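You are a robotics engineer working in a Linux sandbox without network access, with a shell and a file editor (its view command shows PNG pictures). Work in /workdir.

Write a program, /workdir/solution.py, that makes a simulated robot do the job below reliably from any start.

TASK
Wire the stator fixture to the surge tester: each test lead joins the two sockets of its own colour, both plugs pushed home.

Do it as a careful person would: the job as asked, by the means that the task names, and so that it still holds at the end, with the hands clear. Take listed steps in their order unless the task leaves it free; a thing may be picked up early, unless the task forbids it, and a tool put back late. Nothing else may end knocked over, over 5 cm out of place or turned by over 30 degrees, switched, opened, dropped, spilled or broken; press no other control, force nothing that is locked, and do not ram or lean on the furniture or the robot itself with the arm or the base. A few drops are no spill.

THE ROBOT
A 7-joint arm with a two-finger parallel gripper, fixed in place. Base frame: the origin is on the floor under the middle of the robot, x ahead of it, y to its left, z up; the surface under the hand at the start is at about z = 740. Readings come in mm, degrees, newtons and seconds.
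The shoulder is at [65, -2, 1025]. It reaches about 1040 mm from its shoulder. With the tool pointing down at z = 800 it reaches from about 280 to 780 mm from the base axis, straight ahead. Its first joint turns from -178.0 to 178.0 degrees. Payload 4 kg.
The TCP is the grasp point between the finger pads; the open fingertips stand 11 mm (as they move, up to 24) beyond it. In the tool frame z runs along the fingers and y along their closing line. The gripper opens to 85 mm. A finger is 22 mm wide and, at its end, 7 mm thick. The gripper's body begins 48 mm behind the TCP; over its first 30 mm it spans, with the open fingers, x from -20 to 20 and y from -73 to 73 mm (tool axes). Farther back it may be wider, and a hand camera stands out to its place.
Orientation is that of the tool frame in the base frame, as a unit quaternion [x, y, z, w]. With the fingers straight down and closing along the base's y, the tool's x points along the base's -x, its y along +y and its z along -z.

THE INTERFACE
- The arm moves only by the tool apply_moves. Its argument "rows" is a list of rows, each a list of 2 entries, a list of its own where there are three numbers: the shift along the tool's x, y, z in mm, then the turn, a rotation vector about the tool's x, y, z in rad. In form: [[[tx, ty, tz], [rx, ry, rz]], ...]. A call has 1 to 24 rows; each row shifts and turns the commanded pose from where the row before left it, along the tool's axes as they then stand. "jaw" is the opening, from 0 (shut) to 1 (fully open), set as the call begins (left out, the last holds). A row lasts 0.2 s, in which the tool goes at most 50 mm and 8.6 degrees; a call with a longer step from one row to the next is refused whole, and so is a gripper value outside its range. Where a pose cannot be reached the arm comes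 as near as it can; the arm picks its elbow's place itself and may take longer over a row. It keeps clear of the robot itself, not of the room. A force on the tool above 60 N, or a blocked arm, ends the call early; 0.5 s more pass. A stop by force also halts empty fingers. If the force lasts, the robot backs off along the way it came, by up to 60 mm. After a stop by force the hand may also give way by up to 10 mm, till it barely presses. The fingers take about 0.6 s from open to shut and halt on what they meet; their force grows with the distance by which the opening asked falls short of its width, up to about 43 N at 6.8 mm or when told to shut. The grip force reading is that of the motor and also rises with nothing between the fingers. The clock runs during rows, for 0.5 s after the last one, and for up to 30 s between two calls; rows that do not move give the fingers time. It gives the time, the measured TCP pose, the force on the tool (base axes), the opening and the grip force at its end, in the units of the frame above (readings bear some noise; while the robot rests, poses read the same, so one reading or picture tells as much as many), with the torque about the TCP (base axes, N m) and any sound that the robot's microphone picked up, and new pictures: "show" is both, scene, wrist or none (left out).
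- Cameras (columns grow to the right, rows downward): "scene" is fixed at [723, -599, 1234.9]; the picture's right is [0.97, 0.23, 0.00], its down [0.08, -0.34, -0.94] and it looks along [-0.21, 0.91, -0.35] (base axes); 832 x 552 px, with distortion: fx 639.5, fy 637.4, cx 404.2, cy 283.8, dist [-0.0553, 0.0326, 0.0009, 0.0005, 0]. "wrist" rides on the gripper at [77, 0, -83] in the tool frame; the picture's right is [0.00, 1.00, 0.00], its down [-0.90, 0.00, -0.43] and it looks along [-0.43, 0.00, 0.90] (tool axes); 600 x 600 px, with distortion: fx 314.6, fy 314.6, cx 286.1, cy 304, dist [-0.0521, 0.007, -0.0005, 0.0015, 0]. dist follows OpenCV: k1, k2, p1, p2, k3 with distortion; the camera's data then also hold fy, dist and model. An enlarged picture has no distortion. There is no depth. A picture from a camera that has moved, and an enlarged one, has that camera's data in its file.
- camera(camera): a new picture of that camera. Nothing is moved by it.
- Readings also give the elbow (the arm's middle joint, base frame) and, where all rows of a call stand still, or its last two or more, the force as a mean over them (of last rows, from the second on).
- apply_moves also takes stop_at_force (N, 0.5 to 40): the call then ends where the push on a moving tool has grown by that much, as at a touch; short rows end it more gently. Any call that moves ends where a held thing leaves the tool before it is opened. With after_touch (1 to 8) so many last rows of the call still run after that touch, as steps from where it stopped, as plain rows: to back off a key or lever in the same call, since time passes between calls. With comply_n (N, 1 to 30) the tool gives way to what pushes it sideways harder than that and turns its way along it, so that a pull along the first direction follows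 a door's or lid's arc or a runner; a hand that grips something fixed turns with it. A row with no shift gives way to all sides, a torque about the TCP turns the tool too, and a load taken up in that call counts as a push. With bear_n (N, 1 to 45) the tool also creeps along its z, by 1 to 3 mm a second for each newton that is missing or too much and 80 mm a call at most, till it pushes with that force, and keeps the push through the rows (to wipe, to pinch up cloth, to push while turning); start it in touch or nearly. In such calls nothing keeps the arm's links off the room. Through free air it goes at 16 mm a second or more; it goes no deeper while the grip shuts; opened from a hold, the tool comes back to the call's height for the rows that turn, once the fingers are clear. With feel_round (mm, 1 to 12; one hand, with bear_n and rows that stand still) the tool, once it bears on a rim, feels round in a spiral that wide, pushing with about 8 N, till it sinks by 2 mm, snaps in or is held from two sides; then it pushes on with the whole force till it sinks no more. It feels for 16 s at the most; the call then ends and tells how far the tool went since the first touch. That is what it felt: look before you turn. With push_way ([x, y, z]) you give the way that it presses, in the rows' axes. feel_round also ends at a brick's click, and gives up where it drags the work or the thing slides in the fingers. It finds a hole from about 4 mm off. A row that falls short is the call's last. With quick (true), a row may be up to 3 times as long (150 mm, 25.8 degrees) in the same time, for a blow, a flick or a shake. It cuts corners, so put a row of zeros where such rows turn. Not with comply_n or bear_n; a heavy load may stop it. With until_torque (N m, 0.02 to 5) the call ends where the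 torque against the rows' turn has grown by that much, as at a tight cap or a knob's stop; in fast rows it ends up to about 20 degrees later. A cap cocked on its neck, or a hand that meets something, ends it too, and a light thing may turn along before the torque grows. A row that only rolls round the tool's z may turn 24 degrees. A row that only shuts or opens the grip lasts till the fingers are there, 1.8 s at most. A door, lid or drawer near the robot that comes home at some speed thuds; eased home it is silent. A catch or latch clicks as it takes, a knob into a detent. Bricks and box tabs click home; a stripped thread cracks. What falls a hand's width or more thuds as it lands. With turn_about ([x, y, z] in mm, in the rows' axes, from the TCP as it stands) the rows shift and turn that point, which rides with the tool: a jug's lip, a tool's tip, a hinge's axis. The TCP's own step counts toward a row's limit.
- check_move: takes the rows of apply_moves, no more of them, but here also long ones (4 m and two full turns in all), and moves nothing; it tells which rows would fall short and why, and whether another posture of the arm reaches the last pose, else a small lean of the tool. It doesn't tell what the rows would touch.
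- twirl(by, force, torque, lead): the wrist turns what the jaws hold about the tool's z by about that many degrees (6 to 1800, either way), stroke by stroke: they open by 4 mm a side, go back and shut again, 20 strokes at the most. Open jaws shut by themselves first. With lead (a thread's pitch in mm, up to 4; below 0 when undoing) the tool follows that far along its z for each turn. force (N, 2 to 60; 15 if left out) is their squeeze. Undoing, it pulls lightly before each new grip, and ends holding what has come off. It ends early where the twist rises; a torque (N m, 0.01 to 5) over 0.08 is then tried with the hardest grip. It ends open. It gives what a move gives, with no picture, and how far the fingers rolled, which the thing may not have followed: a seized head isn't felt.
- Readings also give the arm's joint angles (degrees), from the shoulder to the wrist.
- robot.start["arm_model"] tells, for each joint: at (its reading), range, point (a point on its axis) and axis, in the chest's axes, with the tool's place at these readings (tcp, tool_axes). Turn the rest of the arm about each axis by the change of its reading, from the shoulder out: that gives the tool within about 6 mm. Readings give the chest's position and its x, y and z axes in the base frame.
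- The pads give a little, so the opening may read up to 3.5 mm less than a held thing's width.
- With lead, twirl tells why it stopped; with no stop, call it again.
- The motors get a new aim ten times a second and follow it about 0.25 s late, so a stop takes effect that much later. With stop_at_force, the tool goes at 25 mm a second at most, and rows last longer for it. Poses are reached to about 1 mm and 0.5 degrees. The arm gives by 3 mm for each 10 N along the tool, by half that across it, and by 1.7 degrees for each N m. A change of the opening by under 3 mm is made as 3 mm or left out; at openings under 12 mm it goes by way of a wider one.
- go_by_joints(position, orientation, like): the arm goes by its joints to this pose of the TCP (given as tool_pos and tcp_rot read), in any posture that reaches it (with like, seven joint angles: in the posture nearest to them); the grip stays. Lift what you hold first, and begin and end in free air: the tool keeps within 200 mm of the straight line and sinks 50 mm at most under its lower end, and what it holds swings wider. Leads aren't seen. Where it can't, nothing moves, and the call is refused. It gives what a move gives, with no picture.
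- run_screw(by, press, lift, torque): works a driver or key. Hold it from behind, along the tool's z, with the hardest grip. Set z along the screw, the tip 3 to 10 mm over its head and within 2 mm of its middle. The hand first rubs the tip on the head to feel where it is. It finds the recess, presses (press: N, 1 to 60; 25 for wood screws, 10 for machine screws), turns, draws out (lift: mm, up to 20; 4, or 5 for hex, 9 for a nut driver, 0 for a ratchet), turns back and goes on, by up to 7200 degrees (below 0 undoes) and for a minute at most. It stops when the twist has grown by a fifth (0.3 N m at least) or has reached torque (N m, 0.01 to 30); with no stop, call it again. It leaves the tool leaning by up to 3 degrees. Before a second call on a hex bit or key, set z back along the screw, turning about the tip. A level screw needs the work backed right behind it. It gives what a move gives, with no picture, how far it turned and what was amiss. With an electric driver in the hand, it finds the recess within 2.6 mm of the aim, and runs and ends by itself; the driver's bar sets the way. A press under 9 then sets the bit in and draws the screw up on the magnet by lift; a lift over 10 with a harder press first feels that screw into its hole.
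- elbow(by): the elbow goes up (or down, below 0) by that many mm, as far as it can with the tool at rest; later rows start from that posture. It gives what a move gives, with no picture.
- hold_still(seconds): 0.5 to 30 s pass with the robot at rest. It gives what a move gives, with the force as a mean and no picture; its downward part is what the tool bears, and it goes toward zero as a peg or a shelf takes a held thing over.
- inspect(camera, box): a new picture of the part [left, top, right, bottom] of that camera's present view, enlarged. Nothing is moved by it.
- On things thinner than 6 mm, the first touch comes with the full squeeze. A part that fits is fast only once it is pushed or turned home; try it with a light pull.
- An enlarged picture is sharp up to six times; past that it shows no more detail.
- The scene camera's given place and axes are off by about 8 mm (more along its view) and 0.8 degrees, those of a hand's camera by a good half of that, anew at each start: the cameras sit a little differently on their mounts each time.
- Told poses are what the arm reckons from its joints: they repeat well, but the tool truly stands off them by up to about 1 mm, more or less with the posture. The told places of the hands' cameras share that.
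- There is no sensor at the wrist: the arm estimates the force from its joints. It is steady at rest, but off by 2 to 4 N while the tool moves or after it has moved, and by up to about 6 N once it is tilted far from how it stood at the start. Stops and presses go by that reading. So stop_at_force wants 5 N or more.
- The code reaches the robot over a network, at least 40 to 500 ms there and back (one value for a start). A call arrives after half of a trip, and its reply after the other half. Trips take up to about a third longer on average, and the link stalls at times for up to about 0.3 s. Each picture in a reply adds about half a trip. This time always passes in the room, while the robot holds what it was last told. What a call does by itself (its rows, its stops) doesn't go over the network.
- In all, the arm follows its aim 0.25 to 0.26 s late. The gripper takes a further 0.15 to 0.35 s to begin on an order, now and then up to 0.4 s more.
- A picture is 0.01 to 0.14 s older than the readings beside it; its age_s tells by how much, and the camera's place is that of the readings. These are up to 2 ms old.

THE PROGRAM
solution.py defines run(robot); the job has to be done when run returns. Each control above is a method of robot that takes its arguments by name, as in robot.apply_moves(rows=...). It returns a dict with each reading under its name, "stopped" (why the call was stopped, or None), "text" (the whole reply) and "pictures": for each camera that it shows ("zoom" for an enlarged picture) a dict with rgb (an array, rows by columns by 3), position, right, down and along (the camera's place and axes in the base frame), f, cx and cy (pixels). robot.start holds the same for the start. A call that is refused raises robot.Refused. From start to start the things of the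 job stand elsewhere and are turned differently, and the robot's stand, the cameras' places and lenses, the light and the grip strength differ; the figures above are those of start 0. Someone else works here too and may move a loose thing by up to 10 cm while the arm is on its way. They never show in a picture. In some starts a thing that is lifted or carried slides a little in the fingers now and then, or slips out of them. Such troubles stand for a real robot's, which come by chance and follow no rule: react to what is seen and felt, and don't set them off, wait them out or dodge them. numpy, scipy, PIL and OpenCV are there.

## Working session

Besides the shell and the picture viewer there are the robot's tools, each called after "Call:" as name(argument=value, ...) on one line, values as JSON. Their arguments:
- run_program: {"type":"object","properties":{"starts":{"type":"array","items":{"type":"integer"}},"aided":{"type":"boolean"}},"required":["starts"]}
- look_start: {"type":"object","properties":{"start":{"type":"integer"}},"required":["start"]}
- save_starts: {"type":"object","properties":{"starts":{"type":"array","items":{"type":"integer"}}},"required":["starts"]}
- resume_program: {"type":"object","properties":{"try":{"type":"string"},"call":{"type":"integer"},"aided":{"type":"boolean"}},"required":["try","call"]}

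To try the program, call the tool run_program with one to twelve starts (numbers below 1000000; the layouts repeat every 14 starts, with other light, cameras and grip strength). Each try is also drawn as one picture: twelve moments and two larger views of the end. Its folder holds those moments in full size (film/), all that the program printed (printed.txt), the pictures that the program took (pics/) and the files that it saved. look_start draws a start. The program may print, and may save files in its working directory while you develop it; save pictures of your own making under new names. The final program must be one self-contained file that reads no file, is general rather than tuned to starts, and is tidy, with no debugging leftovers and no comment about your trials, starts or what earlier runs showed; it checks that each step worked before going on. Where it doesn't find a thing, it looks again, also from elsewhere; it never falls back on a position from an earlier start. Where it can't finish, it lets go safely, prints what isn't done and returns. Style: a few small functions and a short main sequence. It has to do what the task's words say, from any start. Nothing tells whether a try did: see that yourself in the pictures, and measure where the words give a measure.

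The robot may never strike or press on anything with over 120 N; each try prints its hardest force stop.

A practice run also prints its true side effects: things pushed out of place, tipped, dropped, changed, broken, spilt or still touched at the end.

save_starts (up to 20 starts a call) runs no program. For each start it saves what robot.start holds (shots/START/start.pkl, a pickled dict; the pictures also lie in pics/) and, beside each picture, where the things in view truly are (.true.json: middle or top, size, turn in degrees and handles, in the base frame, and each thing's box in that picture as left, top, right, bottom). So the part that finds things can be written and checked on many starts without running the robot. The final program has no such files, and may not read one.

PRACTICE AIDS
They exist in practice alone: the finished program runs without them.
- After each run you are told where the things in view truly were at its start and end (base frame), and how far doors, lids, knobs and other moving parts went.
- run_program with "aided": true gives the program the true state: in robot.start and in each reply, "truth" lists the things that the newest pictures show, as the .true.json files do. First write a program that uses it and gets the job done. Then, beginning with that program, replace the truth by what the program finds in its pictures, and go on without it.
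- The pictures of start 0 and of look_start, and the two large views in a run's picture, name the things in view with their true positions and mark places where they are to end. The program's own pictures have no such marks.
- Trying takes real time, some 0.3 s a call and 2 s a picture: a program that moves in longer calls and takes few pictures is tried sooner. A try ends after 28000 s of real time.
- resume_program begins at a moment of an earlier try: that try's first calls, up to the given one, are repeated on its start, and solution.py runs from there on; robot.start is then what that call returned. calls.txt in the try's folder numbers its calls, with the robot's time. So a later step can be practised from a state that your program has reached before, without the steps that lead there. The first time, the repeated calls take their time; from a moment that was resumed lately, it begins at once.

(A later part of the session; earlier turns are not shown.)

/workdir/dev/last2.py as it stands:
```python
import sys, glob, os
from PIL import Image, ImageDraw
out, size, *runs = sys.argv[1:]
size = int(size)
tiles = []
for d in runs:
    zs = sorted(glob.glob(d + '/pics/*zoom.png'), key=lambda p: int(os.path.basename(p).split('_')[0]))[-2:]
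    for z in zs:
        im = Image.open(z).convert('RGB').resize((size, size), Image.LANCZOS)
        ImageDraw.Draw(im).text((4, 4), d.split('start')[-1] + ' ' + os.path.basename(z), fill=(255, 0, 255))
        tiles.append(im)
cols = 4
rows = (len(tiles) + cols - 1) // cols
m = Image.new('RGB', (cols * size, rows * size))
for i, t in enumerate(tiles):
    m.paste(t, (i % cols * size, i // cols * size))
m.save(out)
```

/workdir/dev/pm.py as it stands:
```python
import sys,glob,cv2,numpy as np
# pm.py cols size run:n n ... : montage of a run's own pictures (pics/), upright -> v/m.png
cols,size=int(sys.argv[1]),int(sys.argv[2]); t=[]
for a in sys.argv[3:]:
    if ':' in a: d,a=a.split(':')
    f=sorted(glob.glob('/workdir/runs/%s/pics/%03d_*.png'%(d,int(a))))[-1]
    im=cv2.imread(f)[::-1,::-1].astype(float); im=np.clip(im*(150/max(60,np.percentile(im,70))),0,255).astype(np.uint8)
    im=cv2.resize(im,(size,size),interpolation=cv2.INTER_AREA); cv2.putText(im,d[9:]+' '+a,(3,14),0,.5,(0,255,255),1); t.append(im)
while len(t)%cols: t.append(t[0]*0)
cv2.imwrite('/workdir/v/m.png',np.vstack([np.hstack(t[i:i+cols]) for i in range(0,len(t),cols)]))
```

Call:
run_program(starts=[280001,280002,280003,280004,280005,280006,280008,280009,280010,280011,280012,280013], aided=false)

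```text
start 280001: the program ran to its end; ended at 882 s after 517 calls; force stops 0; side effects: none; picture: runs/043_start280001/film.png
truly, at the start (base frame, mm): blue test lead middle [86.0, 441.0, 744.0]; blue test plug middle [125.0, 557.0, 746.0], turned -30.0 degrees; blue test plug middle [174.0, 513.0, 746.0], turned -36.0 degrees; green test lead middle [149.0, 446.0, 743.0]; green test plug middle [254.0, 498.0, 746.0], turned -80.0 degrees; green test plug middle [269.0, 440.0, 746.0], turned -75.0 degrees; red test lead middle [279.0, 286.0, 743.0]; red test plug middle [348.0, 381.0, 746.0], turned -51.0 degrees; red test plug middle [386.0, 335.0, 746.0], turned -51.0 degrees; black test lead middle [422.0, 103.0, 744.0]; black test plug middle [481.0, 212.0, 746.0], turned -41.0 degrees; black test plug middle [517.0, 163.0, 746.0], turned -37.0 degrees; yellow test lead middle [420.0, 37.0, 743.0]; yellow test plug middle [527.0, 89.0, 747.0], turned -78.0 degrees; yellow test plug middle [531.0, 47.0, 746.0], turned -68.0 degrees
truly, at the end (base frame, mm): blue test lead middle [377.0, 354.0, 781.0]; blue test plug middle [515.0, 378.0, 788.0], turned -58.0 degrees; blue test plug middle [375.0, 467.0, 788.0], turned -43.0 degrees; green test lead middle [437.0, 304.0, 776.0]; green test plug middle [426.0, 417.0, 788.0], turned 136.0 degrees; green test plug middle [572.0, 286.0, 788.0], turned -58.0 degrees; red test lead middle [368.0, 372.0, 764.0]; red test plug middle [323.0, 517.0, 788.0], turned -43.0 degrees; red test plug middle [535.0, 347.0, 788.0], turned -58.0 degrees; black test lead middle [450.0, 311.0, 774.0]; black test plug middle [592.0, 256.0, 788.0], turned -58.0 degrees; black test plug middle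 [401.0, 442.0, 788.0], turned -43.0 degrees; yellow test lead middle [395.0, 345.0, 770.0]; yellow test plug middle [554.0, 317.0, 788.0], turned -58.0 degrees; yellow test plug middle [349.0, 492.0, 788.0], turned -43.0 degrees; surge tester middle [424.0, 519.0, 815.0], turned -44.0 degrees

start 280002: the program ran to its end; ended at 652 s after 442 calls; force stops 0; side effects: none; picture: runs/043_start280002/film.png
truly, at the start (base frame, mm): blue test lead middle [175.0, 506.0, 743.0]; blue test plug middle [238.0, 605.0, 746.0], turned -47.0 degrees; blue test plug middle [279.0, 561.0, 746.0], turned -47.0 degrees; green test lead middle [251.0, 372.0, 743.0]; green test plug middle [273.0, 488.0, 746.0], turned -26.0 degrees; green test plug middle [327.0, 462.0, 746.0], turned -26.0 degrees; red test lead middle [276.0, 268.0, 743.0]; red test plug middle [357.0, 354.0, 746.0], turned -58.0 degrees; red test plug middle [389.0, 303.0, 746.0], turned -58.0 degrees; black test lead middle [499.0, -20.0, 744.0]; black test plug middle [472.0, 95.0, 746.0], turned 2.0 degrees; black test plug middle [532.0, 92.0, 747.0], turned -9.0 degrees; yellow test lead middle [534.0, -19.0, 744.0]; yellow test plug middle [631.0, 50.0, 746.0], turned -69.0 degrees; yellow test plug middle [650.0, -6.0, 746.0], turned -67.0 degrees
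truly, at the end (base frame, mm): blue test lead middle [442.0, 284.0, 773.0]; blue test plug middle [569.0, 305.0, 788.0], turned -57.0 degrees; blue test plug middle [443.0, 396.0, 788.0], turned -45.0 degrees; green test lead middle [489.0, 242.0, 773.0]; green test plug middle [628.0, 214.0, 788.0], turned -58.0 degrees; green test plug middle [493.0, 345.0, 788.0], turned -46.0 degrees; red test lead middle [426.0, 301.0, 765.0]; red test plug middle [392.0, 447.0, 788.0], turned -44.0 degrees; red test plug middle [589.0, 275.0, 788.0], turned -57.0 degrees; black test lead middle [490.0, 218.0, 765.0]; black test plug middle [469.0, 371.0, 788.0], turned -45.0 degrees; black test plug middle [648.0, 184.0, 788.0], turned -57.0 degrees; yellow test lead middle [466.0, 284.0, 779.0]; yellow test plug middle [418.0, 422.0, 788.0], turned -44.0 degrees; yellow test plug middle [608.0, 244.0, 788.0], turned -57.0 degrees; stator fixture middle [710.0, 311.0, 781.0], turned -57.0 degrees

start 280003: the program ran to its end; ended at 732 s after 487 calls; force stops 0; side effects: none; picture: runs/043_start280003/film.png
truly, at the start (base frame, mm): blue test lead middle [256.0, 378.0, 743.0]; blue test plug middle [310.0, 483.0, 746.0], turned -42.0 degrees; blue test plug middle [355.0, 442.0, 746.0], turned -42.0 degrees; green test lead middle [302.0, 260.0, 743.0]; green test plug middle [362.0, 362.0, 746.0], turned -45.0 degrees; green test plug middle [404.0, 319.0, 746.0], turned -45.0 degrees; red test lead middle [364.0, 190.0, 743.0]; red test plug middle [438.0, 282.0, 746.0], turned -53.0 degrees; red test plug middle [474.0, 234.0, 746.0], turned -53.0 degrees; black test lead middle [459.0, -22.0, 742.0]; black test plug middle [482.0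, 94.0, 746.0], turned -26.0 degrees; black test plug middle [536.0, 68.0, 746.0], turned -26.0 degrees; yellow test lead middle [575.0, -80.0, 743.0]; yellow test plug middle [667.0, -5.0, 746.0], turned -65.0 degrees; yellow test plug middle [692.0, -59.0, 746.0], turned -65.0 degrees
truly, at the end (base frame, mm): blue test lead middle [492.0, 249.0, 776.0]; blue test plug middle [626.0, 274.0, 788.0], turned -53.0 degrees; blue test plug middle [478.0, 361.0, 788.0], turned -45.0 degrees; green test lead middle [556.0, 194.0, 768.0]; green test plug middle [691.0, 188.0, 788.0], turned -53.0 degrees; green test plug middle [530.0, 310.0, 788.0], turned -45.0 degrees; red test lead middle [480.0, 268.0, 766.0]; red test plug middle [428.0, 412.0, 788.0], turned -44.0 degrees; red test plug middle [647.0, 246.0, 788.0], turned -53.0 degrees; black test lead middle [548.0, 186.0, 764.0]; black test plug middle [503.0, 335.0, 788.0], turned -44.0 degrees; black test plug middle [712.0, 160.0, 788.0], turned -53.0 degrees; yellow test lead middle [507.0, 244.0, 775.0]; yellow test plug middle [669.0, 217.0, 788.0], turned -53.0 degrees; yellow test plug middle [453.0, 386.0, 788.0], turned -44.0 degrees; stator fixture middle [766.0, 290.0, 781.0], turned -53.0 degrees

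start 280004: the program ran to its end; ended at 780 s after 523 calls; force stops 0; side effects: none; picture: runs/043_start280004/film.png
truly, at the start (base frame, mm): blue test lead middle [135.0, 632.0, 743.0]; blue test plug middle [241.0, 684.0, 746.0], turned -79.0 degrees; blue test plug middle [253.0, 625.0, 746.0], turned -79.0 degrees; green test lead middle [228.0, 335.0, 743.0]; green test plug middle [235.0, 454.0, 746.0], turned -18.0 degrees; green test plug middle [292.0, 435.0, 746.0], turned -18.0 degrees; red test lead middle [323.0, 277.0, 743.0]; red test plug middle [380.0, 379.0, 746.0], turned -43.0 degrees; red test plug middle [425.0, 338.0, 746.0], turned -43.0 degrees; black test lead middle [376.0, 207.0, 743.0]; black test plug middle [468.0, 282.0, 746.0], turned -67.0 degrees; black test plug middle [492.0, 227.0, 746.0], turned -67.0 degrees; yellow test lead middle [662.0, 54.0, 743.0]; yellow test plug middle [653.0, 172.0, 746.0], turned -11.0 degrees; yellow test plug middle [712.0, 161.0, 746.0], turned -11.0 degrees
truly, at the end (base frame, mm): blue test lead middle [360.0, 346.0, 774.0]; blue test plug middle [482.0, 353.0, 788.0], turned -47.0 degrees; blue test plug middle [373.0, 467.0, 788.0], turned -45.0 degrees; green test lead middle [430.0, 292.0, 772.0]; green test plug middle [557.0, 275.0, 788.0], turned -47.0 degrees; green test plug middle [424.0, 417.0, 788.0], turned -45.0 degrees; red test lead middle [354.0, 363.0, 764.0]; red test plug middle [322.0, 518.0, 788.0], turned -45.0 degrees; red test plug middle [507.0, 327.0, 788.0], turned -46.0 degrees; black test lead middle [428.0, 286.0, 765.0]; black test plug middle [398.0, 442.0, 788.0], turned -45.0 degrees; black test plug middle [582.0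, 249.0, 788.0], turned -46.0 degrees; yellow test lead middle [384.0, 337.0, 774.0]; yellow test plug middle [532.0, 301.0, 788.0], turned -46.0 degrees; yellow test plug middle [347.0, 493.0, 788.0], turned -44.0 degrees; stator fixture middle [619.0, 386.0, 781.0], turned -46.0 degrees

start 280005: the program ran to its end; ended at 851 s after 483 calls; force stops 0; side effects: none; picture: runs/043_start280005/film.png
truly, at the start (base frame, mm): blue test lead middle [405.0, 59.0, 743.0]; blue test plug middle [485.0, 147.0, 746.0], turned -57.0 degrees; blue test plug middle [517.0, 96.0, 746.0], turned -57.0 degrees; green test lead middle [342.0, -92.0, 743.0]; green test plug middle [435.0, -19.0, 746.0], turned -66.0 degrees; green test plug middle [459.0, -74.0, 746.0], turned -66.0 degrees; red test lead middle [328.0, -187.0, 743.0]; red test plug middle [430.0, -127.0, 746.0], turned -74.0 degrees; red test plug middle [446.0, -185.0, 746.0], turned -74.0 degrees; black test lead middle [253.0, -285.0, 742.0]; black test plug middle [370.0, -270.0, 746.0], turned -97.0 degrees; black test plug middle [363.0, -329.0, 746.0], turned -97.0 degrees; yellow test lead middle [422.0, -563.0, 743.0]; yellow test plug middle [540.0, -567.0, 746.0], turned -107.0 degrees; yellow test plug middle [523.0, -624.0, 746.0], turned -107.0 degrees; surge tester middle [615.0, -133.0, 815.0], turned -90.0 degrees
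truly, at the end (base frame, mm): blue test lead middle [437.0, -211.0, 772.0]; blue test plug middle [509.0, -303.0, 788.0], turned -88.0 degrees; blue test plug middle [544.0, -134.0, 788.0], turned -90.0 degrees; green test lead middle [446.0, -304.0, 776.0]; green test plug middle [515.0, -411.0, 788.0], turned -88.0 degrees; green test plug middle [545.0, -206.0, 788.0], turned -89.0 degrees; red test lead middle [449.0, -198.0, 764.0]; red test plug middle [544.0, -62.0, 788.0], turned -89.0 degrees; red test plug middle [512.0, -339.0, 788.0], turned -88.0 degrees; black test lead middle [448.0, -306.0, 767.0]; black test plug middle [544.0, -170.0, 788.0], turned -89.0 degrees; black test plug middle [517.0, -447.0, 788.0], turned -88.0 degrees; yellow test lead middle [455.0, -235.0, 777.0]; yellow test plug middle [514.0, -375.0, 788.0], turned -88.0 degrees; yellow test plug middle [544.0, -98.0, 788.0], turned -89.0 degrees; stator fixture middle [635.0, -369.0, 781.0], turned -87.0 degrees

start 280006: the program ran to its end; ended at 731 s after 541 calls; force stops 0; side effects: none; picture: runs/043_start280006/film.png
truly, at the start (base frame, mm): blue test lead middle [161.0, 407.0, 741.0]; blue test plug middle [208.0, 514.0, 746.0], turned -39.0 degrees; blue test plug middle [256.0, 477.0, 747.0], turned -40.0 degrees; green test lead middle [244.0, 467.0, 751.0]; green test plug middle [316.0, 563.0, 746.0], turned -73.0 degrees; green test plug middle [334.0, 506.0, 746.0], turned -73.0 degrees; red test lead middle [325.0, 384.0, 743.0]; red test plug middle [388.0, 483.0, 746.0], turned -47.0 degrees; red test plug middle [429.0, 439.0, 746.0], turned -47.0 degrees; black test lead middle [417.0, 218.0, 743.0]; black test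 plug middle [452.0, 331.0, 746.0], turned -32.0 degrees; black test plug middle [503.0, 299.0, 746.0], turned -32.0 degrees; yellow test lead middle [583.0, 19.0, 743.0]; yellow test plug middle [605.0, 136.0, 746.0], turned -25.0 degrees; yellow test plug middle [659.0, 110.0, 746.0], turned -25.0 degrees; surge tester middle [494.0, 588.0, 815.0], turned -45.0 degrees
truly, at the end (base frame, mm): blue test lead middle [436.0, 409.0, 784.0]; blue test plug middle [443.0, 537.0, 788.0], turned -45.0 degrees; blue test plug middle [541.0, 401.0, 788.0], turned -47.0 degrees; green test lead middle [497.0, 353.0, 774.0]; green test plug middle [614.0, 323.0, 788.0], turned -47.0 degrees; green test plug middle [494.0, 486.0, 788.0], turned -44.0 degrees; red test lead middle [418.0, 428.0, 763.0]; red test plug middle [392.0, 589.0, 788.0], turned -44.0 degrees; red test plug middle [565.0, 375.0, 788.0], turned -47.0 degrees; black test lead middle [492.0, 349.0, 764.0]; black test plug middle [469.0, 513.0, 788.0], turned -45.0 degrees; black test plug middle [639.0, 296.0, 788.0], turned -47.0 degrees; yellow test lead middle [452.0, 406.0, 775.0]; yellow test plug middle [589.0, 349.0, 788.0], turned -47.0 degrees; yellow test plug middle [418.0, 563.0, 788.0], turned -44.0 degrees; surge tester middle [494.0, 588.0, 815.0], turned -45.0 degrees

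start 280008: the program ran to its end; ended at 814 s after 527 calls; force stops 0; side effects: none; picture: runs/043_start280008/film.png
truly, at the start (base frame, mm): blue test lead middle [212.0, 641.0, 743.0]; blue test plug middle [298.0, 722.0, 746.0], turned -62.0 degrees; blue test plug middle [327.0, 669.0, 746.0], turned -62.0 degrees; green test lead middle [269.0, 400.0, 743.0]; green test plug middle [339.0, 496.0, 746.0], turned -51.0 degrees; green test plug middle [377.0, 449.0, 746.0], turned -51.0 degrees; red test lead middle [360.0, 364.0, 743.0]; red test plug middle [448.0, 443.0, 746.0], turned -63.0 degrees; red test plug middle [475.0, 389.0, 746.0], turned -63.0 degrees; black test lead middle [524.0, 126.0, 743.0]; black test plug middle [528.0, 244.0, 746.0], turned -17.0 degrees; black test plug middle [586.0, 227.0, 746.0], turned -17.0 degrees; yellow test lead middle [685.0, 154.0, 743.0]; yellow test plug middle [793.0, 203.0, 746.0], turned -80.0 degrees; yellow test plug middle [803.0, 143.0, 746.0], turned -80.0 degrees
truly, at the end (base frame, mm): blue test lead middle [471.0, 395.0, 772.0]; blue test plug middle [598.0, 419.0, 788.0], turned -64.0 degrees; blue test plug middle [478.0, 502.0, 788.0], turned -45.0 degrees; green test lead middle [519.0, 333.0, 766.0]; green test plug middle [646.0, 322.0, 788.0], turned -64.0 degrees; green test plug middle [529.0, 451.0, 788.0], turned -44.0 degrees; red test lead middle [452.0, 409.0, 765.0]; red test plug middle [428.0, 554.0, 788.0], turned -45.0 degrees; red test plug middle [614.0, 387.0, 788.0], turned -64.0 degrees; black test lead middle [509.0, 325.0, 765.0]; black test plug middle [504.0, 477.0, 788.0], turned -45.0 degrees; black test plug middle [663.0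, 290.0, 788.0], turned -64.0 degrees; yellow test lead middle [480.0, 387.0, 781.0]; yellow test plug middle [631.0, 355.0, 788.0], turned -64.0 degrees; yellow test plug middle [453.0, 528.0, 788.0], turned -45.0 degrees; stator fixture middle [740.0, 408.0, 781.0], turned -64.0 degrees
Trying again: the pin did not find the hole.

start 280009: the program ran to its end; ended at 1105 s after 676 calls; force stops 0; side effects: none; picture: runs/043_start280009/film.png
truly, at the start (base frame, mm): blue test lead middle [387.0, 186.0, 743.0]; blue test plug middle [501.0, 216.0, 746.0], turned -90.0 degrees; blue test plug middle [501.0, 156.0, 746.0], turned -90.0 degrees; green test lead middle [373.0, -34.0, 743.0]; green test plug middle [470.0, 32.0, 746.0], turned -70.0 degrees; green test plug middle [490.0, -24.0, 746.0], turned -70.0 degrees; red test lead middle [328.0, -58.0, 744.0]; red test plug middle [444.0, -73.0, 747.0], turned -112.0 degrees; red test plug middle [420.0, -135.0, 746.0], turned -115.0 degrees; black test lead middle [368.0, -354.0, 743.0]; black test plug middle [486.0, -357.0, 746.0], turned -107.0 degrees; black test plug middle [469.0, -415.0, 746.0], turned -107.0 degrees; yellow test lead middle [356.0, -463.0, 743.0]; yellow test plug middle [471.0, -489.0, 746.0], turned -118.0 degrees; yellow test plug middle [444.0, -542.0, 746.0], turned -118.0 degrees; surge tester middle [615.0, -83.0, 815.0], turned -90.0 degrees
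truly, at the end (base frame, mm): blue test lead middle [470.0, -177.0, 782.0]; blue test plug middle [578.0, -257.0, 788.0], turned -100.0 degrees; blue test plug middle [547.0, -86.0, 788.0], turned -88.0 degrees; green test lead middle [472.0, -261.0, 778.0]; green test plug middle [550.0, -158.0, 788.0], turned -87.0 degrees; green test plug middle [560.0, -364.0, 788.0], turned 80.0 degrees; red test lead middle [473.0, -154.0, 767.0]; red test plug middle [544.0, -14.0, 788.0], turned -87.0 degrees; red test plug middle [571.0, -293.0, 788.0], turned -100.0 degrees; black test lead middle [480.0, -259.0, 770.0]; black test plug middle [554.0, -399.0, 788.0], turned -100.0 degrees; black test plug middle [549.0, -122.0, 788.0], turned -87.0 degrees; yellow test lead middle [479.0, -190.0, 785.0]; yellow test plug middle [566.0, -329.0, 788.0], turned -100.0 degrees; yellow test plug middle [546.0, -50.0, 788.0], turned -87.0 degrees; stator fixture middle [685.0, -348.0, 781.0], turned -99.0 degrees
Trying again: the move was cut short.

start 280010: the program ran to its end; ended at 753 s after 517 calls; force stops 0; side effects: none; picture: runs/043_start280010/film.png
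truly, at the start (base frame, mm): blue test lead middle [141.0, 578.0, 743.0]; blue test plug middle [195.0, 683.0, 746.0], turned -42.0 degrees; blue test plug middle [240.0, 642.0, 746.0], turned -42.0 degrees; green test lead middle [192.0, 410.0, 743.0]; green test plug middle [236.0, 520.0, 746.0], turned -37.0 degrees; green test plug middle [284.0, 484.0, 746.0], turned -37.0 degrees; red test lead middle [310.0, 304.0, 743.0]; red test plug middle [321.0, 421.0, 746.0], turned -20.0 degrees; red test plug middle [378.0, 401.0, 746.0], turned -20.0 degrees; black test lead middle [383.0, 151.0, 743.0]; black test plug middle [485.0, 212.0, 746.0], turned -74.0 degrees; black test plug middle [501.0, 154.0, 746.0], turned -74.0 degrees; yellow test lead middle [483.0, 87.0, 743.0]; yellow test plug middle [578.0, 158.0, 746.0], turned -68.0 degrees; yellow test plug middle [600.0, 103.0, 746.0], turned -68.0 degrees; surge tester middle [423.0, 518.0, 815.0], turned -45.0 degrees
truly, at the end (base frame, mm): blue test lead middle [367.0, 347.0, 778.0]; blue test plug middle [496.0, 359.0, 788.0], turned -53.0 degrees; blue test plug middle [372.0, 467.0, 788.0], turned -45.0 degrees; green test lead middle [436.0, 290.0, 772.0]; green test plug middle [423.0, 416.0, 788.0], turned -44.0 degrees; green test plug middle [562.0, 273.0, 788.0], turned 127.0 degrees; red test lead middle [358.0, 366.0, 765.0]; red test plug middle [322.0, 518.0, 788.0], turned -44.0 degrees; red test plug middle [517.0, 330.0, 788.0], turned -53.0 degrees; black test lead middle [429.0, 300.0, 768.0]; black test plug middle [584.0, 245.0, 788.0], turned -53.0 degrees; black test plug middle [398.0, 441.0, 788.0], turned -45.0 degrees; yellow test lead middle [388.0, 343.0, 778.0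]; yellow test plug middle [540.0, 302.0, 788.0], turned -53.0 degrees; yellow test plug middle [347.0, 493.0, 788.0], turned -44.0 degrees; surge tester middle [423.0, 518.0, 815.0], turned -45.0 degrees

start 280011: the program ran to its end; ended at 702 s after 469 calls; force stops 0; side effects: none; picture: runs/043_start280011/film.png
truly, at the start (base frame, mm): blue test lead middle [421.0, 35.0, 743.0]; blue test plug middle [532.0, 74.0, 746.0], turned -86.0 degrees; blue test plug middle [537.0, 14.0, 746.0], turned -86.0 degrees; green test lead middle [330.0, -27.0, 743.0]; green test plug middle [447.0, -40.0, 746.0], turned -111.0 degrees; green test plug middle [426.0, -96.0, 746.0], turned -111.0 degrees; red test lead middle [391.0, -250.0, 743.0]; red test plug middle [487.0, -180.0, 746.0], turned -69.0 degrees; red test plug middle [509.0, -236.0, 746.0], turned -69.0 degrees; black test lead middle [325.0, -343.0, 743.0]; black test plug middle [429.0, -287.0, 746.0], turned -77.0 degrees; black test plug middle [443.0, -345.0, 746.0], turned -77.0 degrees; yellow test lead middle [236.0, -501.0, 740.0]; yellow test plug middle [352.0, -478.0, 746.0], turned -93.0 degrees; yellow test plug middle [349.0, -537.0, 746.0], turned -93.0 degrees; surge tester middle [615.0, -133.0, 815.0], turned -90.0 degrees
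truly, at the end (base frame, mm): blue test lead middle [491.0, -223.0, 772.0]; blue test plug middle [609.0, -298.0, 788.0], turned -110.0 degrees; blue test plug middle [543.0, -133.0, 788.0], turned -90.0 degrees; green test lead middle [477.0, -301.0, 766.0]; green test plug middle [573.0, -399.0, 788.0], turned -110.0 degrees; green test plug middle [544.0, -205.0, 788.0], turned -90.0 degrees; red test lead middle [486.0, -196.0, 764.0]; red test plug middle [543.0, -61.0, 788.0], turned -90.0 degrees; red test plug middle [597.0, -331.0, 788.0], turned -110.0 degrees; black test lead middle [464.0, -296.0, 765.0]; black test plug middle [544.0, -169.0, 788.0], turned -90.0 degrees; black test plug middle [561.0, -433.0, 788.0], turned -110.0 degrees; yellow test lead middle [482.0, -229.0, 778.0]; yellow test plug middle [585.0, -366.0, 788.0], turned -110.0 degrees; yellow test plug middle [544.0, -97.0, 788.0], turned -90.0 degrees; surge tester middle [615.0, -133.0, 815.0], turned -90.0 degrees

start 280012: the program ran to its end; ended at 744 s after 466 calls; force stops 0; side effects: none; picture: runs/043_start280012/film.png
truly, at the start (base frame, mm): blue test lead middle [251.0, 542.0, 743.0]; blue test plug middle [354.0, 598.0, 746.0], turned -76.0 degrees; blue test plug middle [369.0, 540.0, 746.0], turned -76.0 degrees; green test lead middle [278.0, 251.0, 743.0]; green test plug middle [346.0, 348.0, 746.0], turned -50.0 degrees; green test plug middle [384.0, 302.0, 746.0], turned -50.0 degrees; red test lead middle [423.0, 157.0, 743.0]; red test plug middle [454.0, 271.0, 746.0], turned -30.0 degrees; red test plug middle [506.0, 241.0, 746.0], turned -30.0 degrees; black test lead middle [592.0, 15.0, 743.0]; black test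 plug middle [665.0, 108.0, 746.0], turned -53.0 degrees; black test plug middle [701.0, 61.0, 746.0], turned -53.0 degrees; yellow test lead middle [596.0, -182.0, 741.0]; yellow test plug middle [651.0, -78.0, 746.0], turned -43.0 degrees; yellow test plug middle [695.0, -118.0, 746.0], turned -43.0 degrees
truly, at the end (base frame, mm): blue test lead middle [512.0, 218.0, 782.0]; blue test plug middle [641.0, 248.0, 788.0], turned -59.0 degrees; blue test plug middle [516.0, 326.0, 788.0], turned -44.0 degrees; green test lead middle [562.0, 170.0, 779.0]; green test plug middle [697.0, 155.0, 788.0], turned -60.0 degrees; green test plug middle [567.0, 276.0, 788.0], turned -44.0 degrees; red test lead middle [496.0, 234.0, 765.0]; red test plug middle [464.0, 376.0, 788.0], turned -44.0 degrees; red test plug middle [659.0, 217.0, 788.0], turned -59.0 degrees; black test lead middle [570.0, 161.0, 771.0]; black test plug middle [715.0, 124.0, 788.0], turned -60.0 degrees; black test plug middle [541.0, 301.0, 788.0], turned -44.0 degrees; yellow test lead middle [528.0, 198.0, 783.0]; yellow test plug middle [679.0, 186.0, 788.0], turned -59.0 degrees; yellow test plug middle [490.0, 351.0, 788.0], turned -43.0 degrees; stator fixture middle [783.0, 248.0, 781.0], turned -59.0 degrees

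start 280013: the program ran to its end; ended at 1062 s after 618 calls; force stops 0; side effects: none; picture: runs/043_start280013/film.png
truly, at the start (base frame, mm): blue test lead middle [122.0, 511.0, 743.0]; blue test plug middle [193.0, 606.0, 746.0], turned -52.0 degrees; blue test plug middle [230.0, 558.0, 746.0], turned -52.0 degrees; green test lead middle [176.0, 385.0, 743.0]; green test plug middle [239.0, 485.0, 746.0], turned -47.0 degrees; green test plug middle [280.0, 441.0, 746.0], turned -47.0 degrees; red test lead middle [235.0, 251.0, 743.0]; red test plug middle [304.0, 352.0, 746.0], turned -48.0 degrees; red test plug middle [340.0, 298.0, 746.0], turned -49.0 degrees; black test lead middle [367.0, 223.0, 743.0]; black test plug middle [428.0, 326.0, 746.0], turned -40.0 degrees; black test plug middle [467.0, 284.0, 746.0], turned -46.0 degrees; yellow test lead middle [624.0, 172.0, 743.0]; yellow test plug middle [730.0, 224.0, 746.0], turned -78.0 degrees; yellow test plug middle [742.0, 165.0, 746.0], turned -78.0 degrees
truly, at the end (base frame, mm): blue test lead middle [406.0, 361.0, 778.0]; blue test plug middle [373.0, 467.0, 788.0], turned -45.0 degrees; blue test plug middle [532.0, 393.0, 788.0], turned 132.0 degrees; green test lead middle [472.0, 312.0, 772.0]; green test plug middle [424.0, 416.0, 788.0], turned -45.0 degrees; green test plug middle [606.0, 313.0, 788.0], turned 132.0 degrees; red test lead middle [385.0, 378.0, 771.0]; red test plug middle [321.0, 518.0, 788.0], turned -44.0 degrees; red test plug middle [556.0, 366.0, 788.0], turned -48.0 degrees; black test lead middle [460.0, 302.0, 764.0]; black test plug middle [398.0, 441.0, 788.0], turned -44.0 degrees; black test plug middle [629.0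, 286.0, 788.0], turned -48.0 degrees; yellow test lead middle [414.0, 357.0, 777.0]; yellow test plug middle [581.0, 340.0, 788.0], turned -48.0 degrees; yellow test plug middle [347.0, 493.0, 788.0], turned -45.0 degrees; stator fixture middle [671.0, 421.0, 781.0], turned -48.0 degrees
Trying again: the fingers do not hold the barrel.
Trying again: the move was cut short.
```

```bash
cd /workdir && python dev/last2.py v/fa.png 420 runs/043_start28000[1-6]; python dev/last2.py v/fb.png 420 runs/043_start28000[89] runs/043_start28001[0-3]
cat > dev/seq.py <<'EOF'
import itertools,sys,glob,os
for d in sys.argv[1:]:
    L=[l.split() for l in open(f'/workdir/runs/{d}/calls.txt')]
    pics=sorted(int(os.path.basename(p).split('_')[0]) for p in glob.glob(f'/workdir/runs/{d}/pics/*.png') if not os.path.basename(p).startswith('000'))
    it=iter(pics); ab={'apply_moves':'m','camera':'C','inspect':'Z','elbow':'e','go_by_joints':'J'}; out=[]
    for k,g in itertools.groupby([l for l in L if l[3]!='check_move'],key=lambda l:l[3]):
        g=list(g)
        if k=='apply_moves': out.append('m%d'%len(g))
        elif k in('camera','inspect'): out+= ['%s%s/%s'%(ab[k],x[0],next(it)) for x in g]
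        else: out.append(ab[k])
    print(d,' '.join(o for o in out if o!='m1'))
EOF
python dev/seq.py 043_start280008 043_start280009 043_start280013
```

```text
043_start280008 C3/3 C6/7 C9/10 C12/14 C15/18 C18/21 J C22/27 e Z27/33 m4 C32/40 Z34/42 m28 C64/78 J m2 Z69/84 m5 C75/92 Z77/94 m26 e C106/127 m2 Z110/132 m5 C116/139 Z118/141 m29 C149/175 m2 Z153/179 m4 C158/185 Z160/187 m27 C189/218 m2 Z193/222 m6 C200/230 Z202/232 m30 C234/267 e C238/271 C241/274 C244/277 m2 Z248/281 m6 C255/290 Z257/292 m11 Z269/304 m12 Z282/318 m17 C301/338 Z302/339 C305/342 Z306/343 C309/346 m2 Z313/351 m7 C321/359 Z323/361 m26 C351/391 m2 Z355/395 m5 C361/401 Z363/404 m29 C394/436 m2 Z398/440 m5 C404/447 Z406/449 m28 C436/480 m2 Z440/484 m7 C448/492 Z450/495 m29 C481/527 m2 Z485/531 m4 C490/536 Z492/538 m28 C522/569 Z523/570 C526/573 Z527/574
043_start280009 e C4/4 C7/8 C10/12 C13/15 C16/19 e C20/23 m2 Z24/28 m7 C32/39 Z34/41 m27 C63/76 e Z68/82 m5 C74/90 Z76/92 m28 C106/127 J m2 Z111/133 m7 C119/142 Z121/145 m28 J C152/180 J m2 Z157/186 m6 C164/194 Z166/196 m29 e C198/230 e Z203/236 m4 C208/242 Z210/244 m27 e C240/276 C243/279 e C247/283 m2 C251/287 m16 C268/307 Z270/309 m31 e C304/344 C307/347 e C311/352 m2 C315/356 m15 C331/373 Z333/375 m30 C365/409 e C369/413 C372/416 e C377/421 m18 C396/442 Z398/444 m30 C430/477 m2 Z434/481 m4 C439/487 Z441/489 m29 C472/520 m2 Z476/525 m7 C484/533 Z486/535 m30 C518/568 m2 Z522/572 m5 C528/579 Z530/581 m30 C562/613 m2 Z566/617 m8 C576/628 Z577/629 C580/632 Z581/633 C584/636 m2 Z588/640 m6 C595/647 Z597/649 m27 C626/679 e Z631/684 m5 C637/691 Z639/693 m30 C671/725 Z672/726 C675/729 Z676/730
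043_start280013 C3/3 C6/7 C9/11 e C13/16 C16/19 C19/23 C22/27 m2 Z26/31 m4 C31/39 Z33/41 m25 C60/74 e Z65/80 m4 C70/87 Z72/89 m25 e C100/122 m2 Z104/127 m7 C112/137 Z114/139 m26 C142/170 m2 Z146/175 m5 C152/182 Z154/184 m28 C184/217 m2 Z188/221 m4 C193/227 Z195/229 m29 C226/262 C229/265 C232/268 m2 C236/273 m15 C252/291 Z254/293 m29 C285/325 J e Z291/332 m12 C305/348 Z306/349 C309/352 Z310/353 C313/356 m2 Z317/360 m8 C326/370 Z328/372 m26 C356/402 m2 Z360/406 m8 C370/416 Z371/417 C374/421 Z375/422 C378/425 m2 Z382/429 m4 C387/434 Z389/437 m30 C421/470 C424/473 C427/476 m2 C431/480 m17 C449/499 Z451/501 m29 C482/533 m2 Z486/537 m6 C493/545 Z495/547 m28 C525/577 m2 Z529/582 m6 C536/589 Z538/591 m30 C570/624 m2 Z574/628 m4 C579/633 Z581/636 m30 C613/668 Z614/669 C617/672 Z618/673
```

View /workdir/v/fa.png

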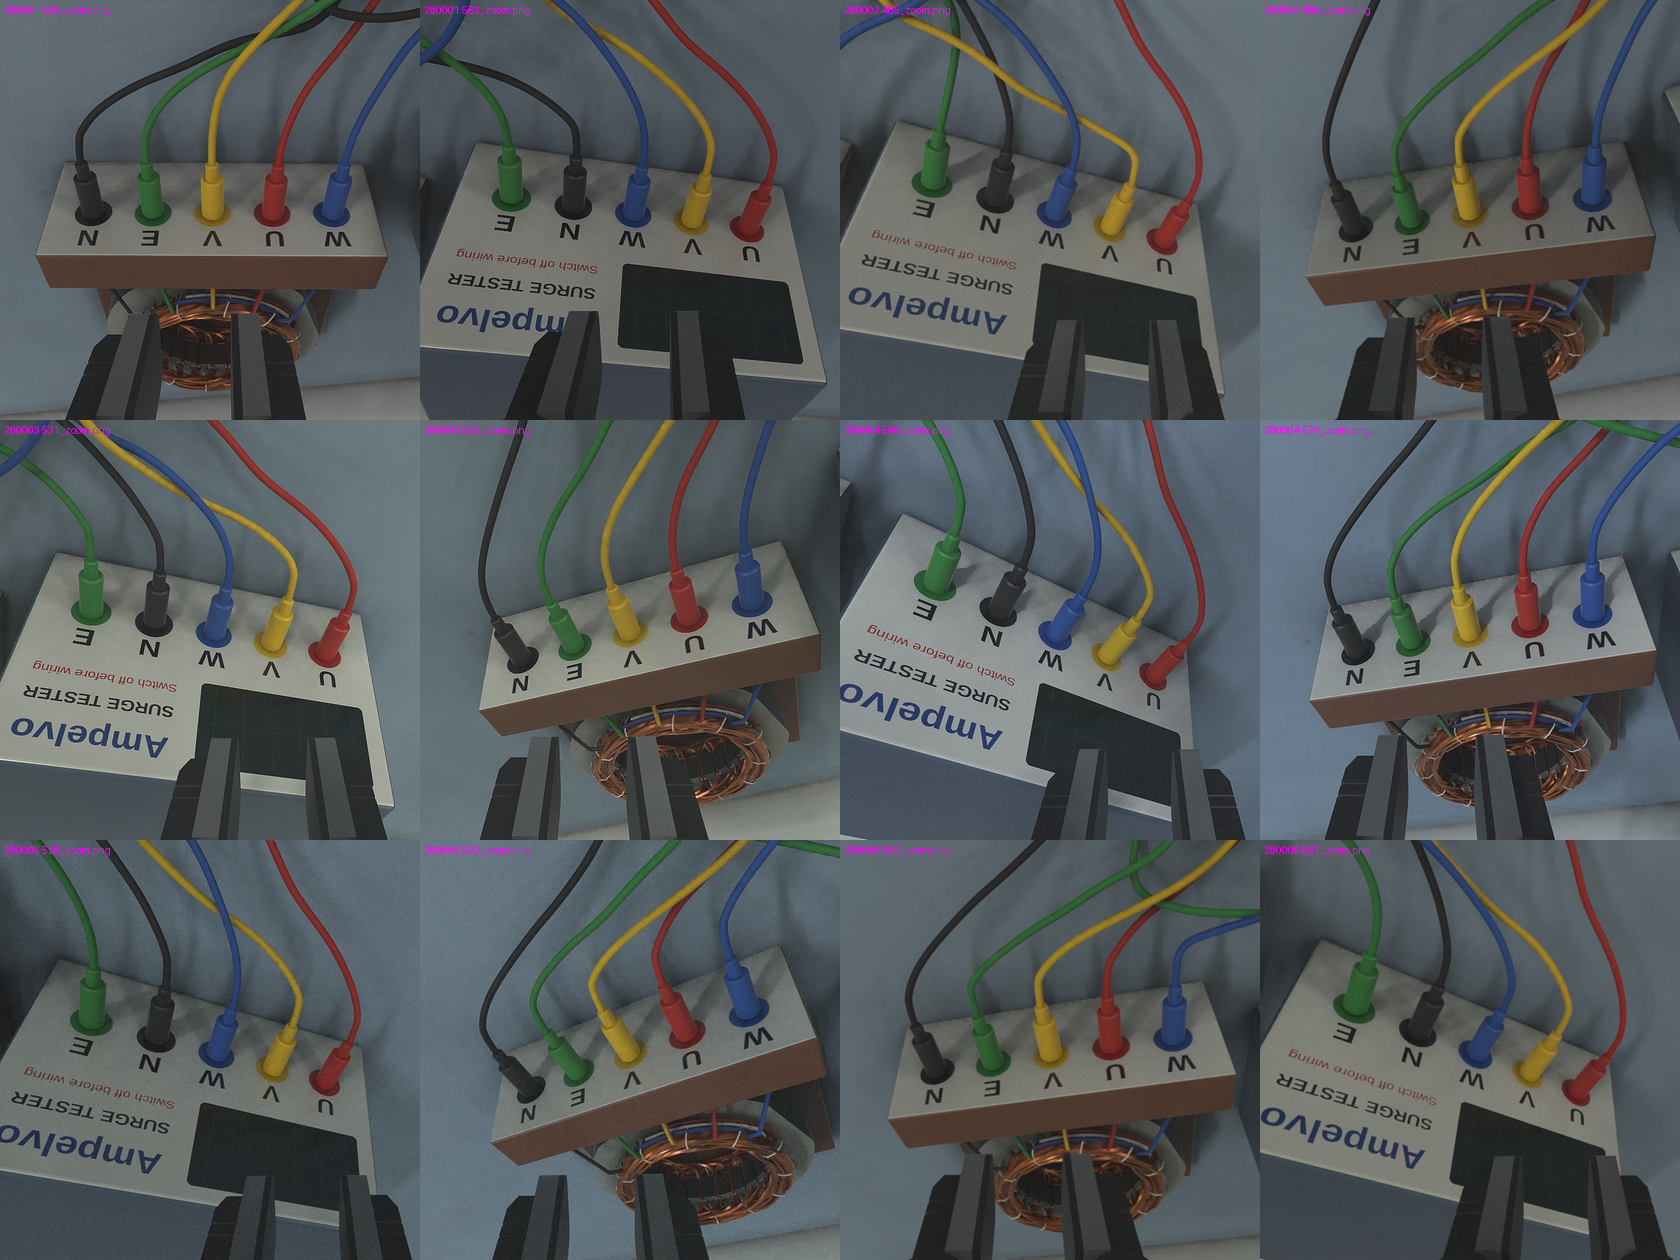

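View /workdir/v/fb.png

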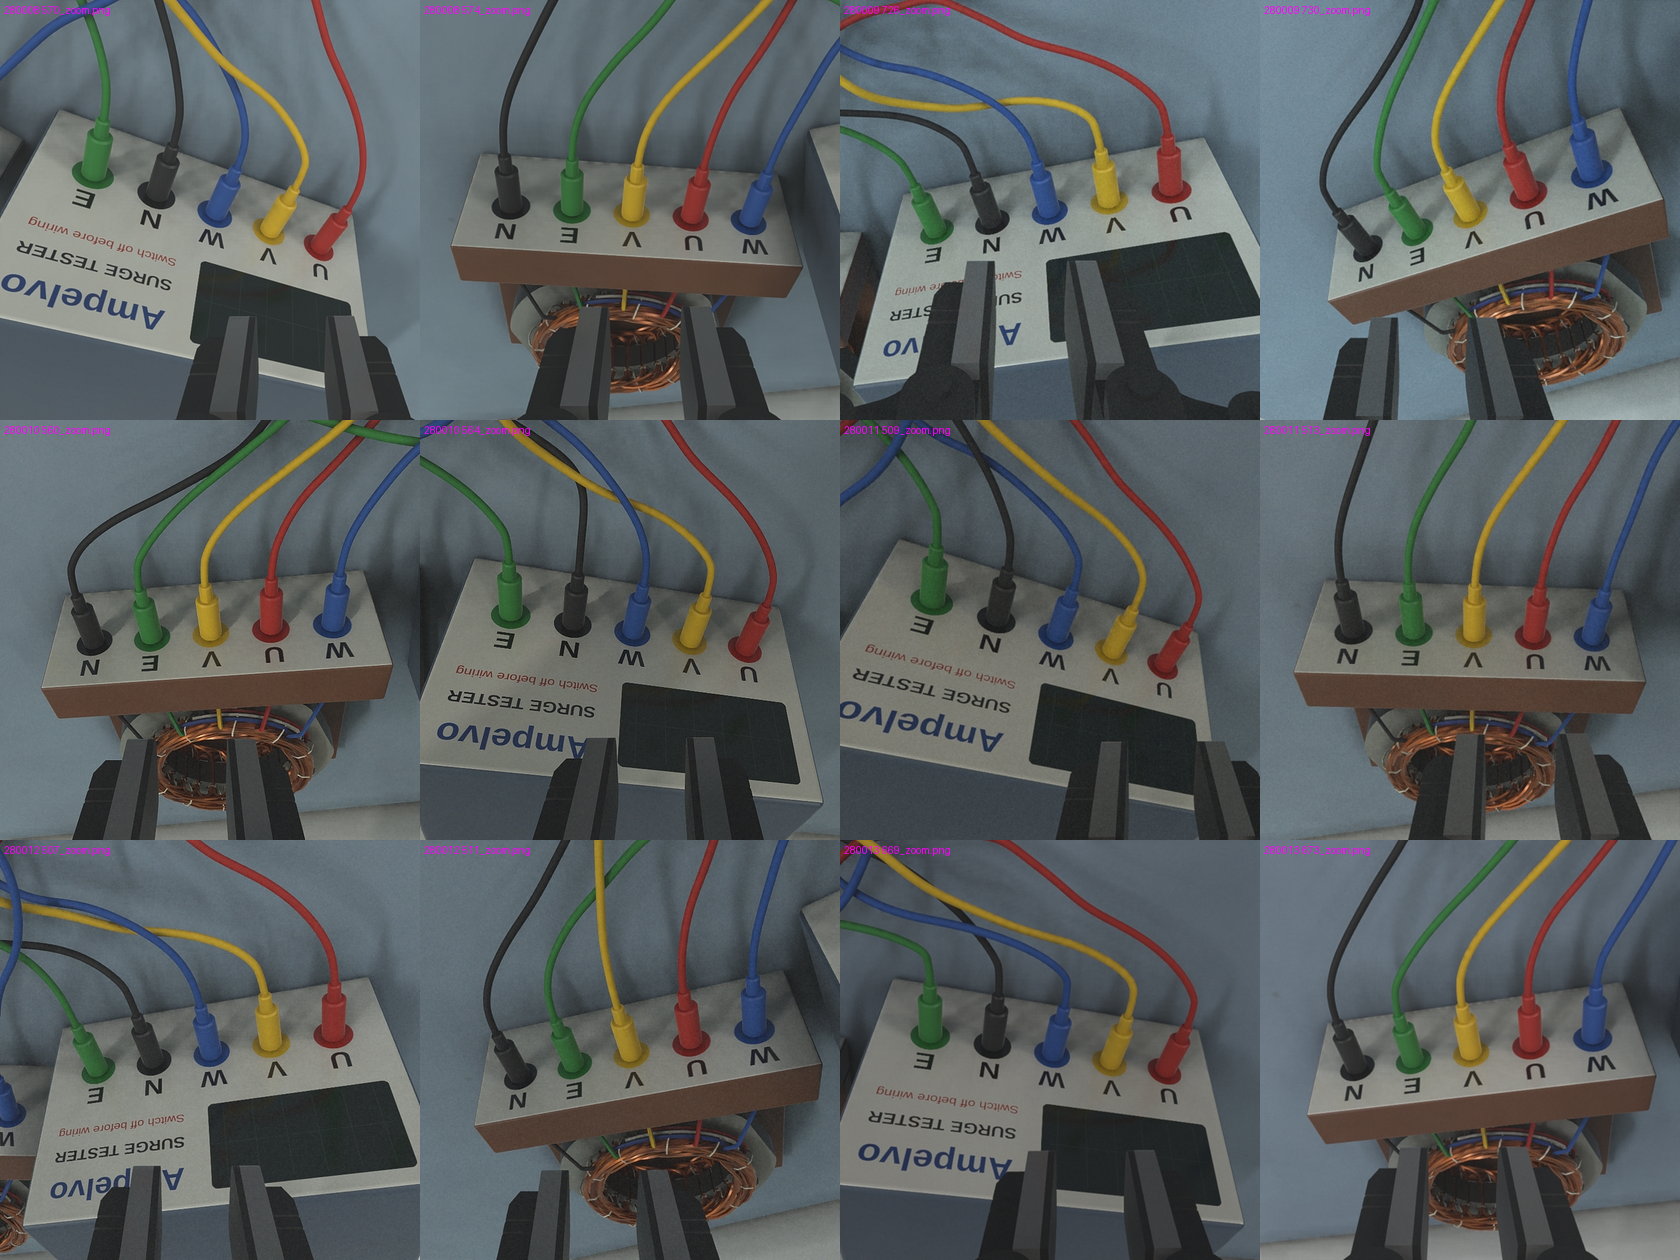

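```bash
cd /workdir && python dev/pm.py 4 380 043_start280008:292 304 318 361 043_start280009:617 636 043_start280013:332 356 360 406 425 429; sed -n '566,575p' runs/043_start280009/calls.txt | tr '\n' ';'; echo; sed -n '291,304p;360,369p' runs/043_start280013/calls.txt | tr '\n' ';'
```

```text
566 943.3 s inspect;567 944.8 s apply_moves;568 946.5 s apply_moves;569 947.8 s apply_moves;570 951.2 s apply_moves;571 952.1 s apply_moves;572 953.4 s apply_moves;573 959.0 s apply_moves;574 959.2 s check_move;575 961.8 s apply_moves;
291 484.4 s inspect;292 486.3 s apply_moves;293 487.4 s apply_moves;294 488.5 s apply_moves;295 489.5 s apply_moves;296 491.6 s apply_moves;297 493.0 s apply_moves;298 496.4 s apply_moves;299 515.5 s apply_moves;300 516.5 s apply_moves;301 517.9 s apply_moves;302 522.1 s apply_moves;303 522.5 s check_move;304 524.7 s apply_moves;360 619.0 s inspect;361 620.8 s apply_moves;362 622.5 s apply_moves;363 624.0 s apply_moves;364 631.5 s apply_moves;365 632.7 s apply_moves;366 634.1 s apply_moves;367 639.2 s apply_moves;368 639.5 s check_move;369 641.0 s apply_moves;
```

View /workdir/v/m.png

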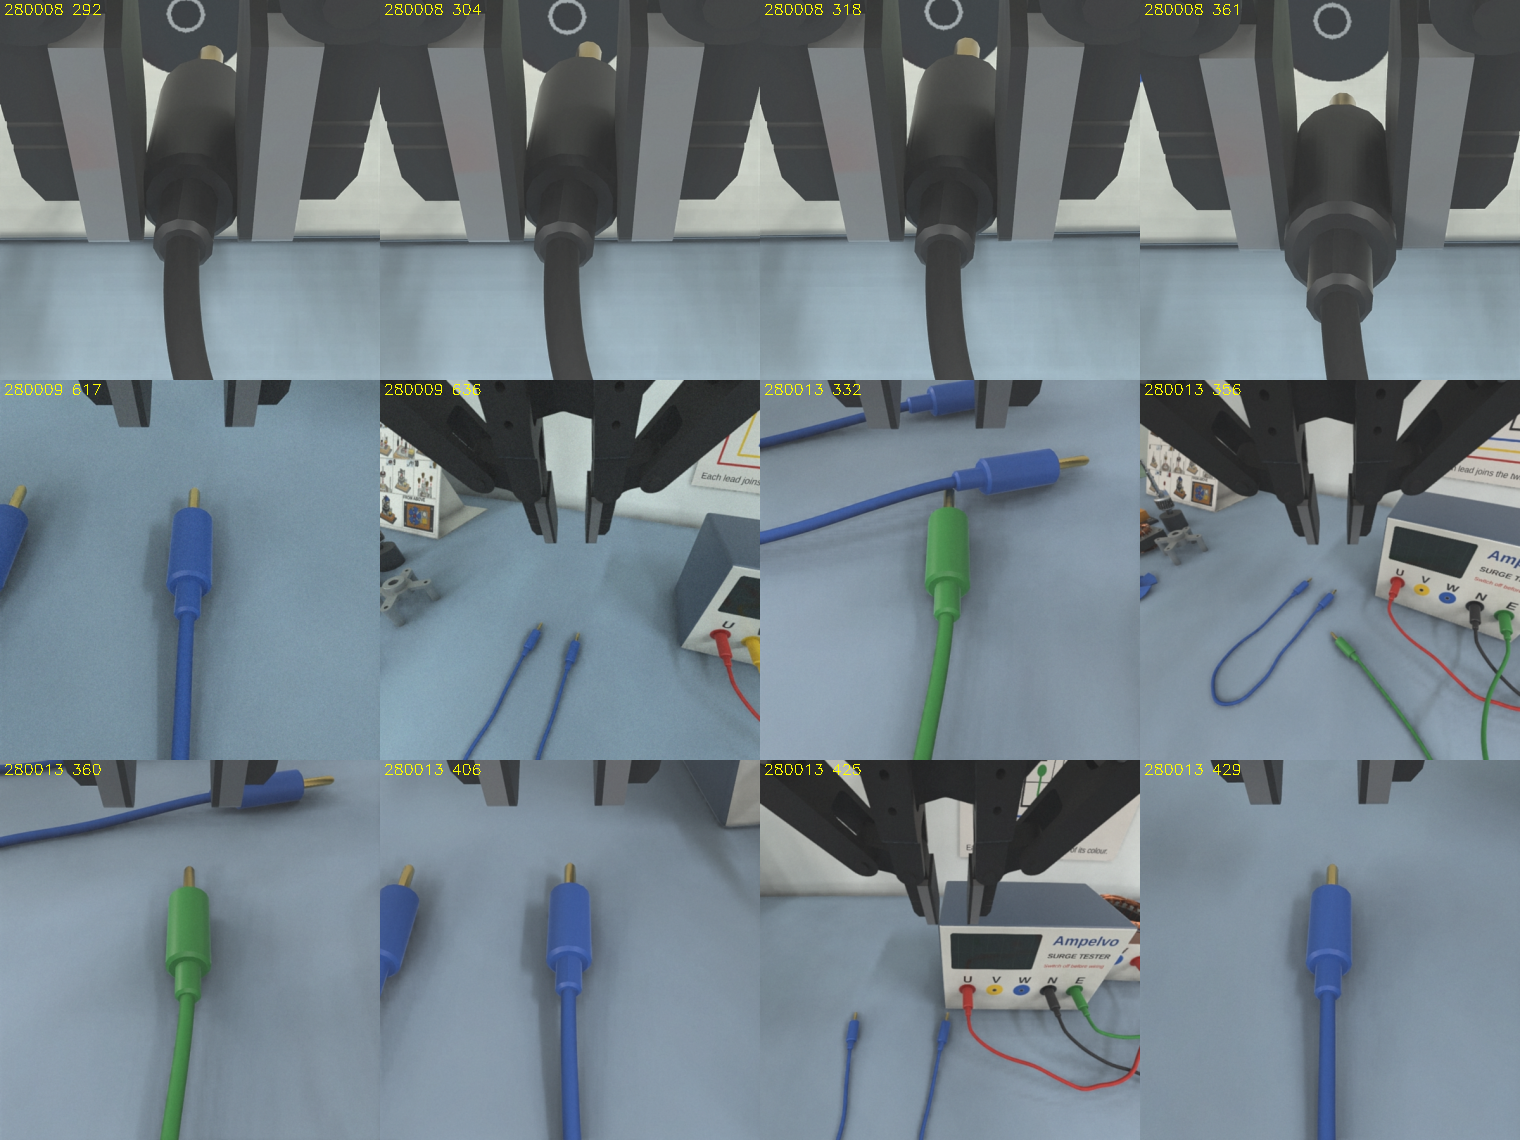

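```bash
cd /workdir && cmp solution.py dev/solution_043_final.py && cat > solution.py <<'EOF'
def run(robot):
    s = robot.start
    print({k: s.get(k) for k in ('tool_pos', 'finger_gap', 'stopped', 'heard')})
EOF
```

```text
(no output)
```

Call:
resume_program(try="043_start280009", call=570)

```text
start 280009: the program ran to its end; ended at 951 s after 0 calls; force stops 0; side effects: none; picture: runs/044_start280009/film.png
truly, at the start (base frame, mm): blue test lead middle [387.0, 186.0, 743.0]; blue test plug middle [501.0, 216.0, 746.0], turned -90.0 degrees; blue test plug middle [501.0, 156.0, 746.0], turned -90.0 degrees; green test lead middle [373.0, -34.0, 743.0]; green test plug middle [470.0, 32.0, 746.0], turned -70.0 degrees; green test plug middle [490.0, -24.0, 746.0], turned -70.0 degrees; red test lead middle [328.0, -58.0, 744.0]; red test plug middle [444.0, -73.0, 747.0], turned -112.0 degrees; red test plug middle [420.0, -135.0, 746.0], turned -115.0 degrees; black test lead middle [368.0, -354.0, 743.0]; black test plug middle [486.0, -357.0, 746.0], turned -107.0 degrees; black test plug middle [469.0, -415.0, 746.0], turned -107.0 degrees; yellow test lead middle [356.0, -463.0, 743.0]; yellow test plug middle [471.0, -489.0, 746.0], turned -118.0 degrees; yellow test plug middle [444.0, -542.0, 746.0], turned -118.0 degrees; surge tester middle [615.0, -83.0, 815.0], turned -90.0 degrees
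truly, at the end (base frame, mm): blue test lead middle [388.0, 183.0, 743.0]; blue test plug middle [501.0, 216.0, 746.0], turned -90.0 degrees; blue test plug middle [503.0, 157.0, 747.0], turned -87.0 degrees; green test lead middle [472.0, -261.0, 779.0]; green test plug middle [550.0, -158.0, 788.0], turned -87.0 degrees; green test plug middle [560.0, -364.0, 788.0], turned 80.0 degrees; red test lead middle [473.0, -154.0, 767.0]; red test plug middle [544.0, -14.0, 788.0], turned -87.0 degrees; red test plug middle [571.0, -293.0, 788.0], turned -100.0 degrees; black test lead middle [480.0, -259.0, 771.0]; black test plug middle [554.0, -399.0, 788.0], turned -100.0 degrees; black test plug middle [549.0, -122.0, 788.0], turned -87.0 degrees; yellow test lead middle [479.0, -189.0, 789.0]; yellow test plug middle [566.0, -329.0, 788.0], turned -99.0 degrees; yellow test plug middle [546.0, -50.0, 788.0], turned -88.0 degrees; surge tester middle [618.0, -83.0, 815.0], turned -88.0 degrees
{'tool_pos': [489.1, 156.4, 836.7], 'finger_gap': 0.0, 'stopped': 'stopped in row 3: the held thing left the tool; the commanded pose is now the measured one', 'heard': None}
```

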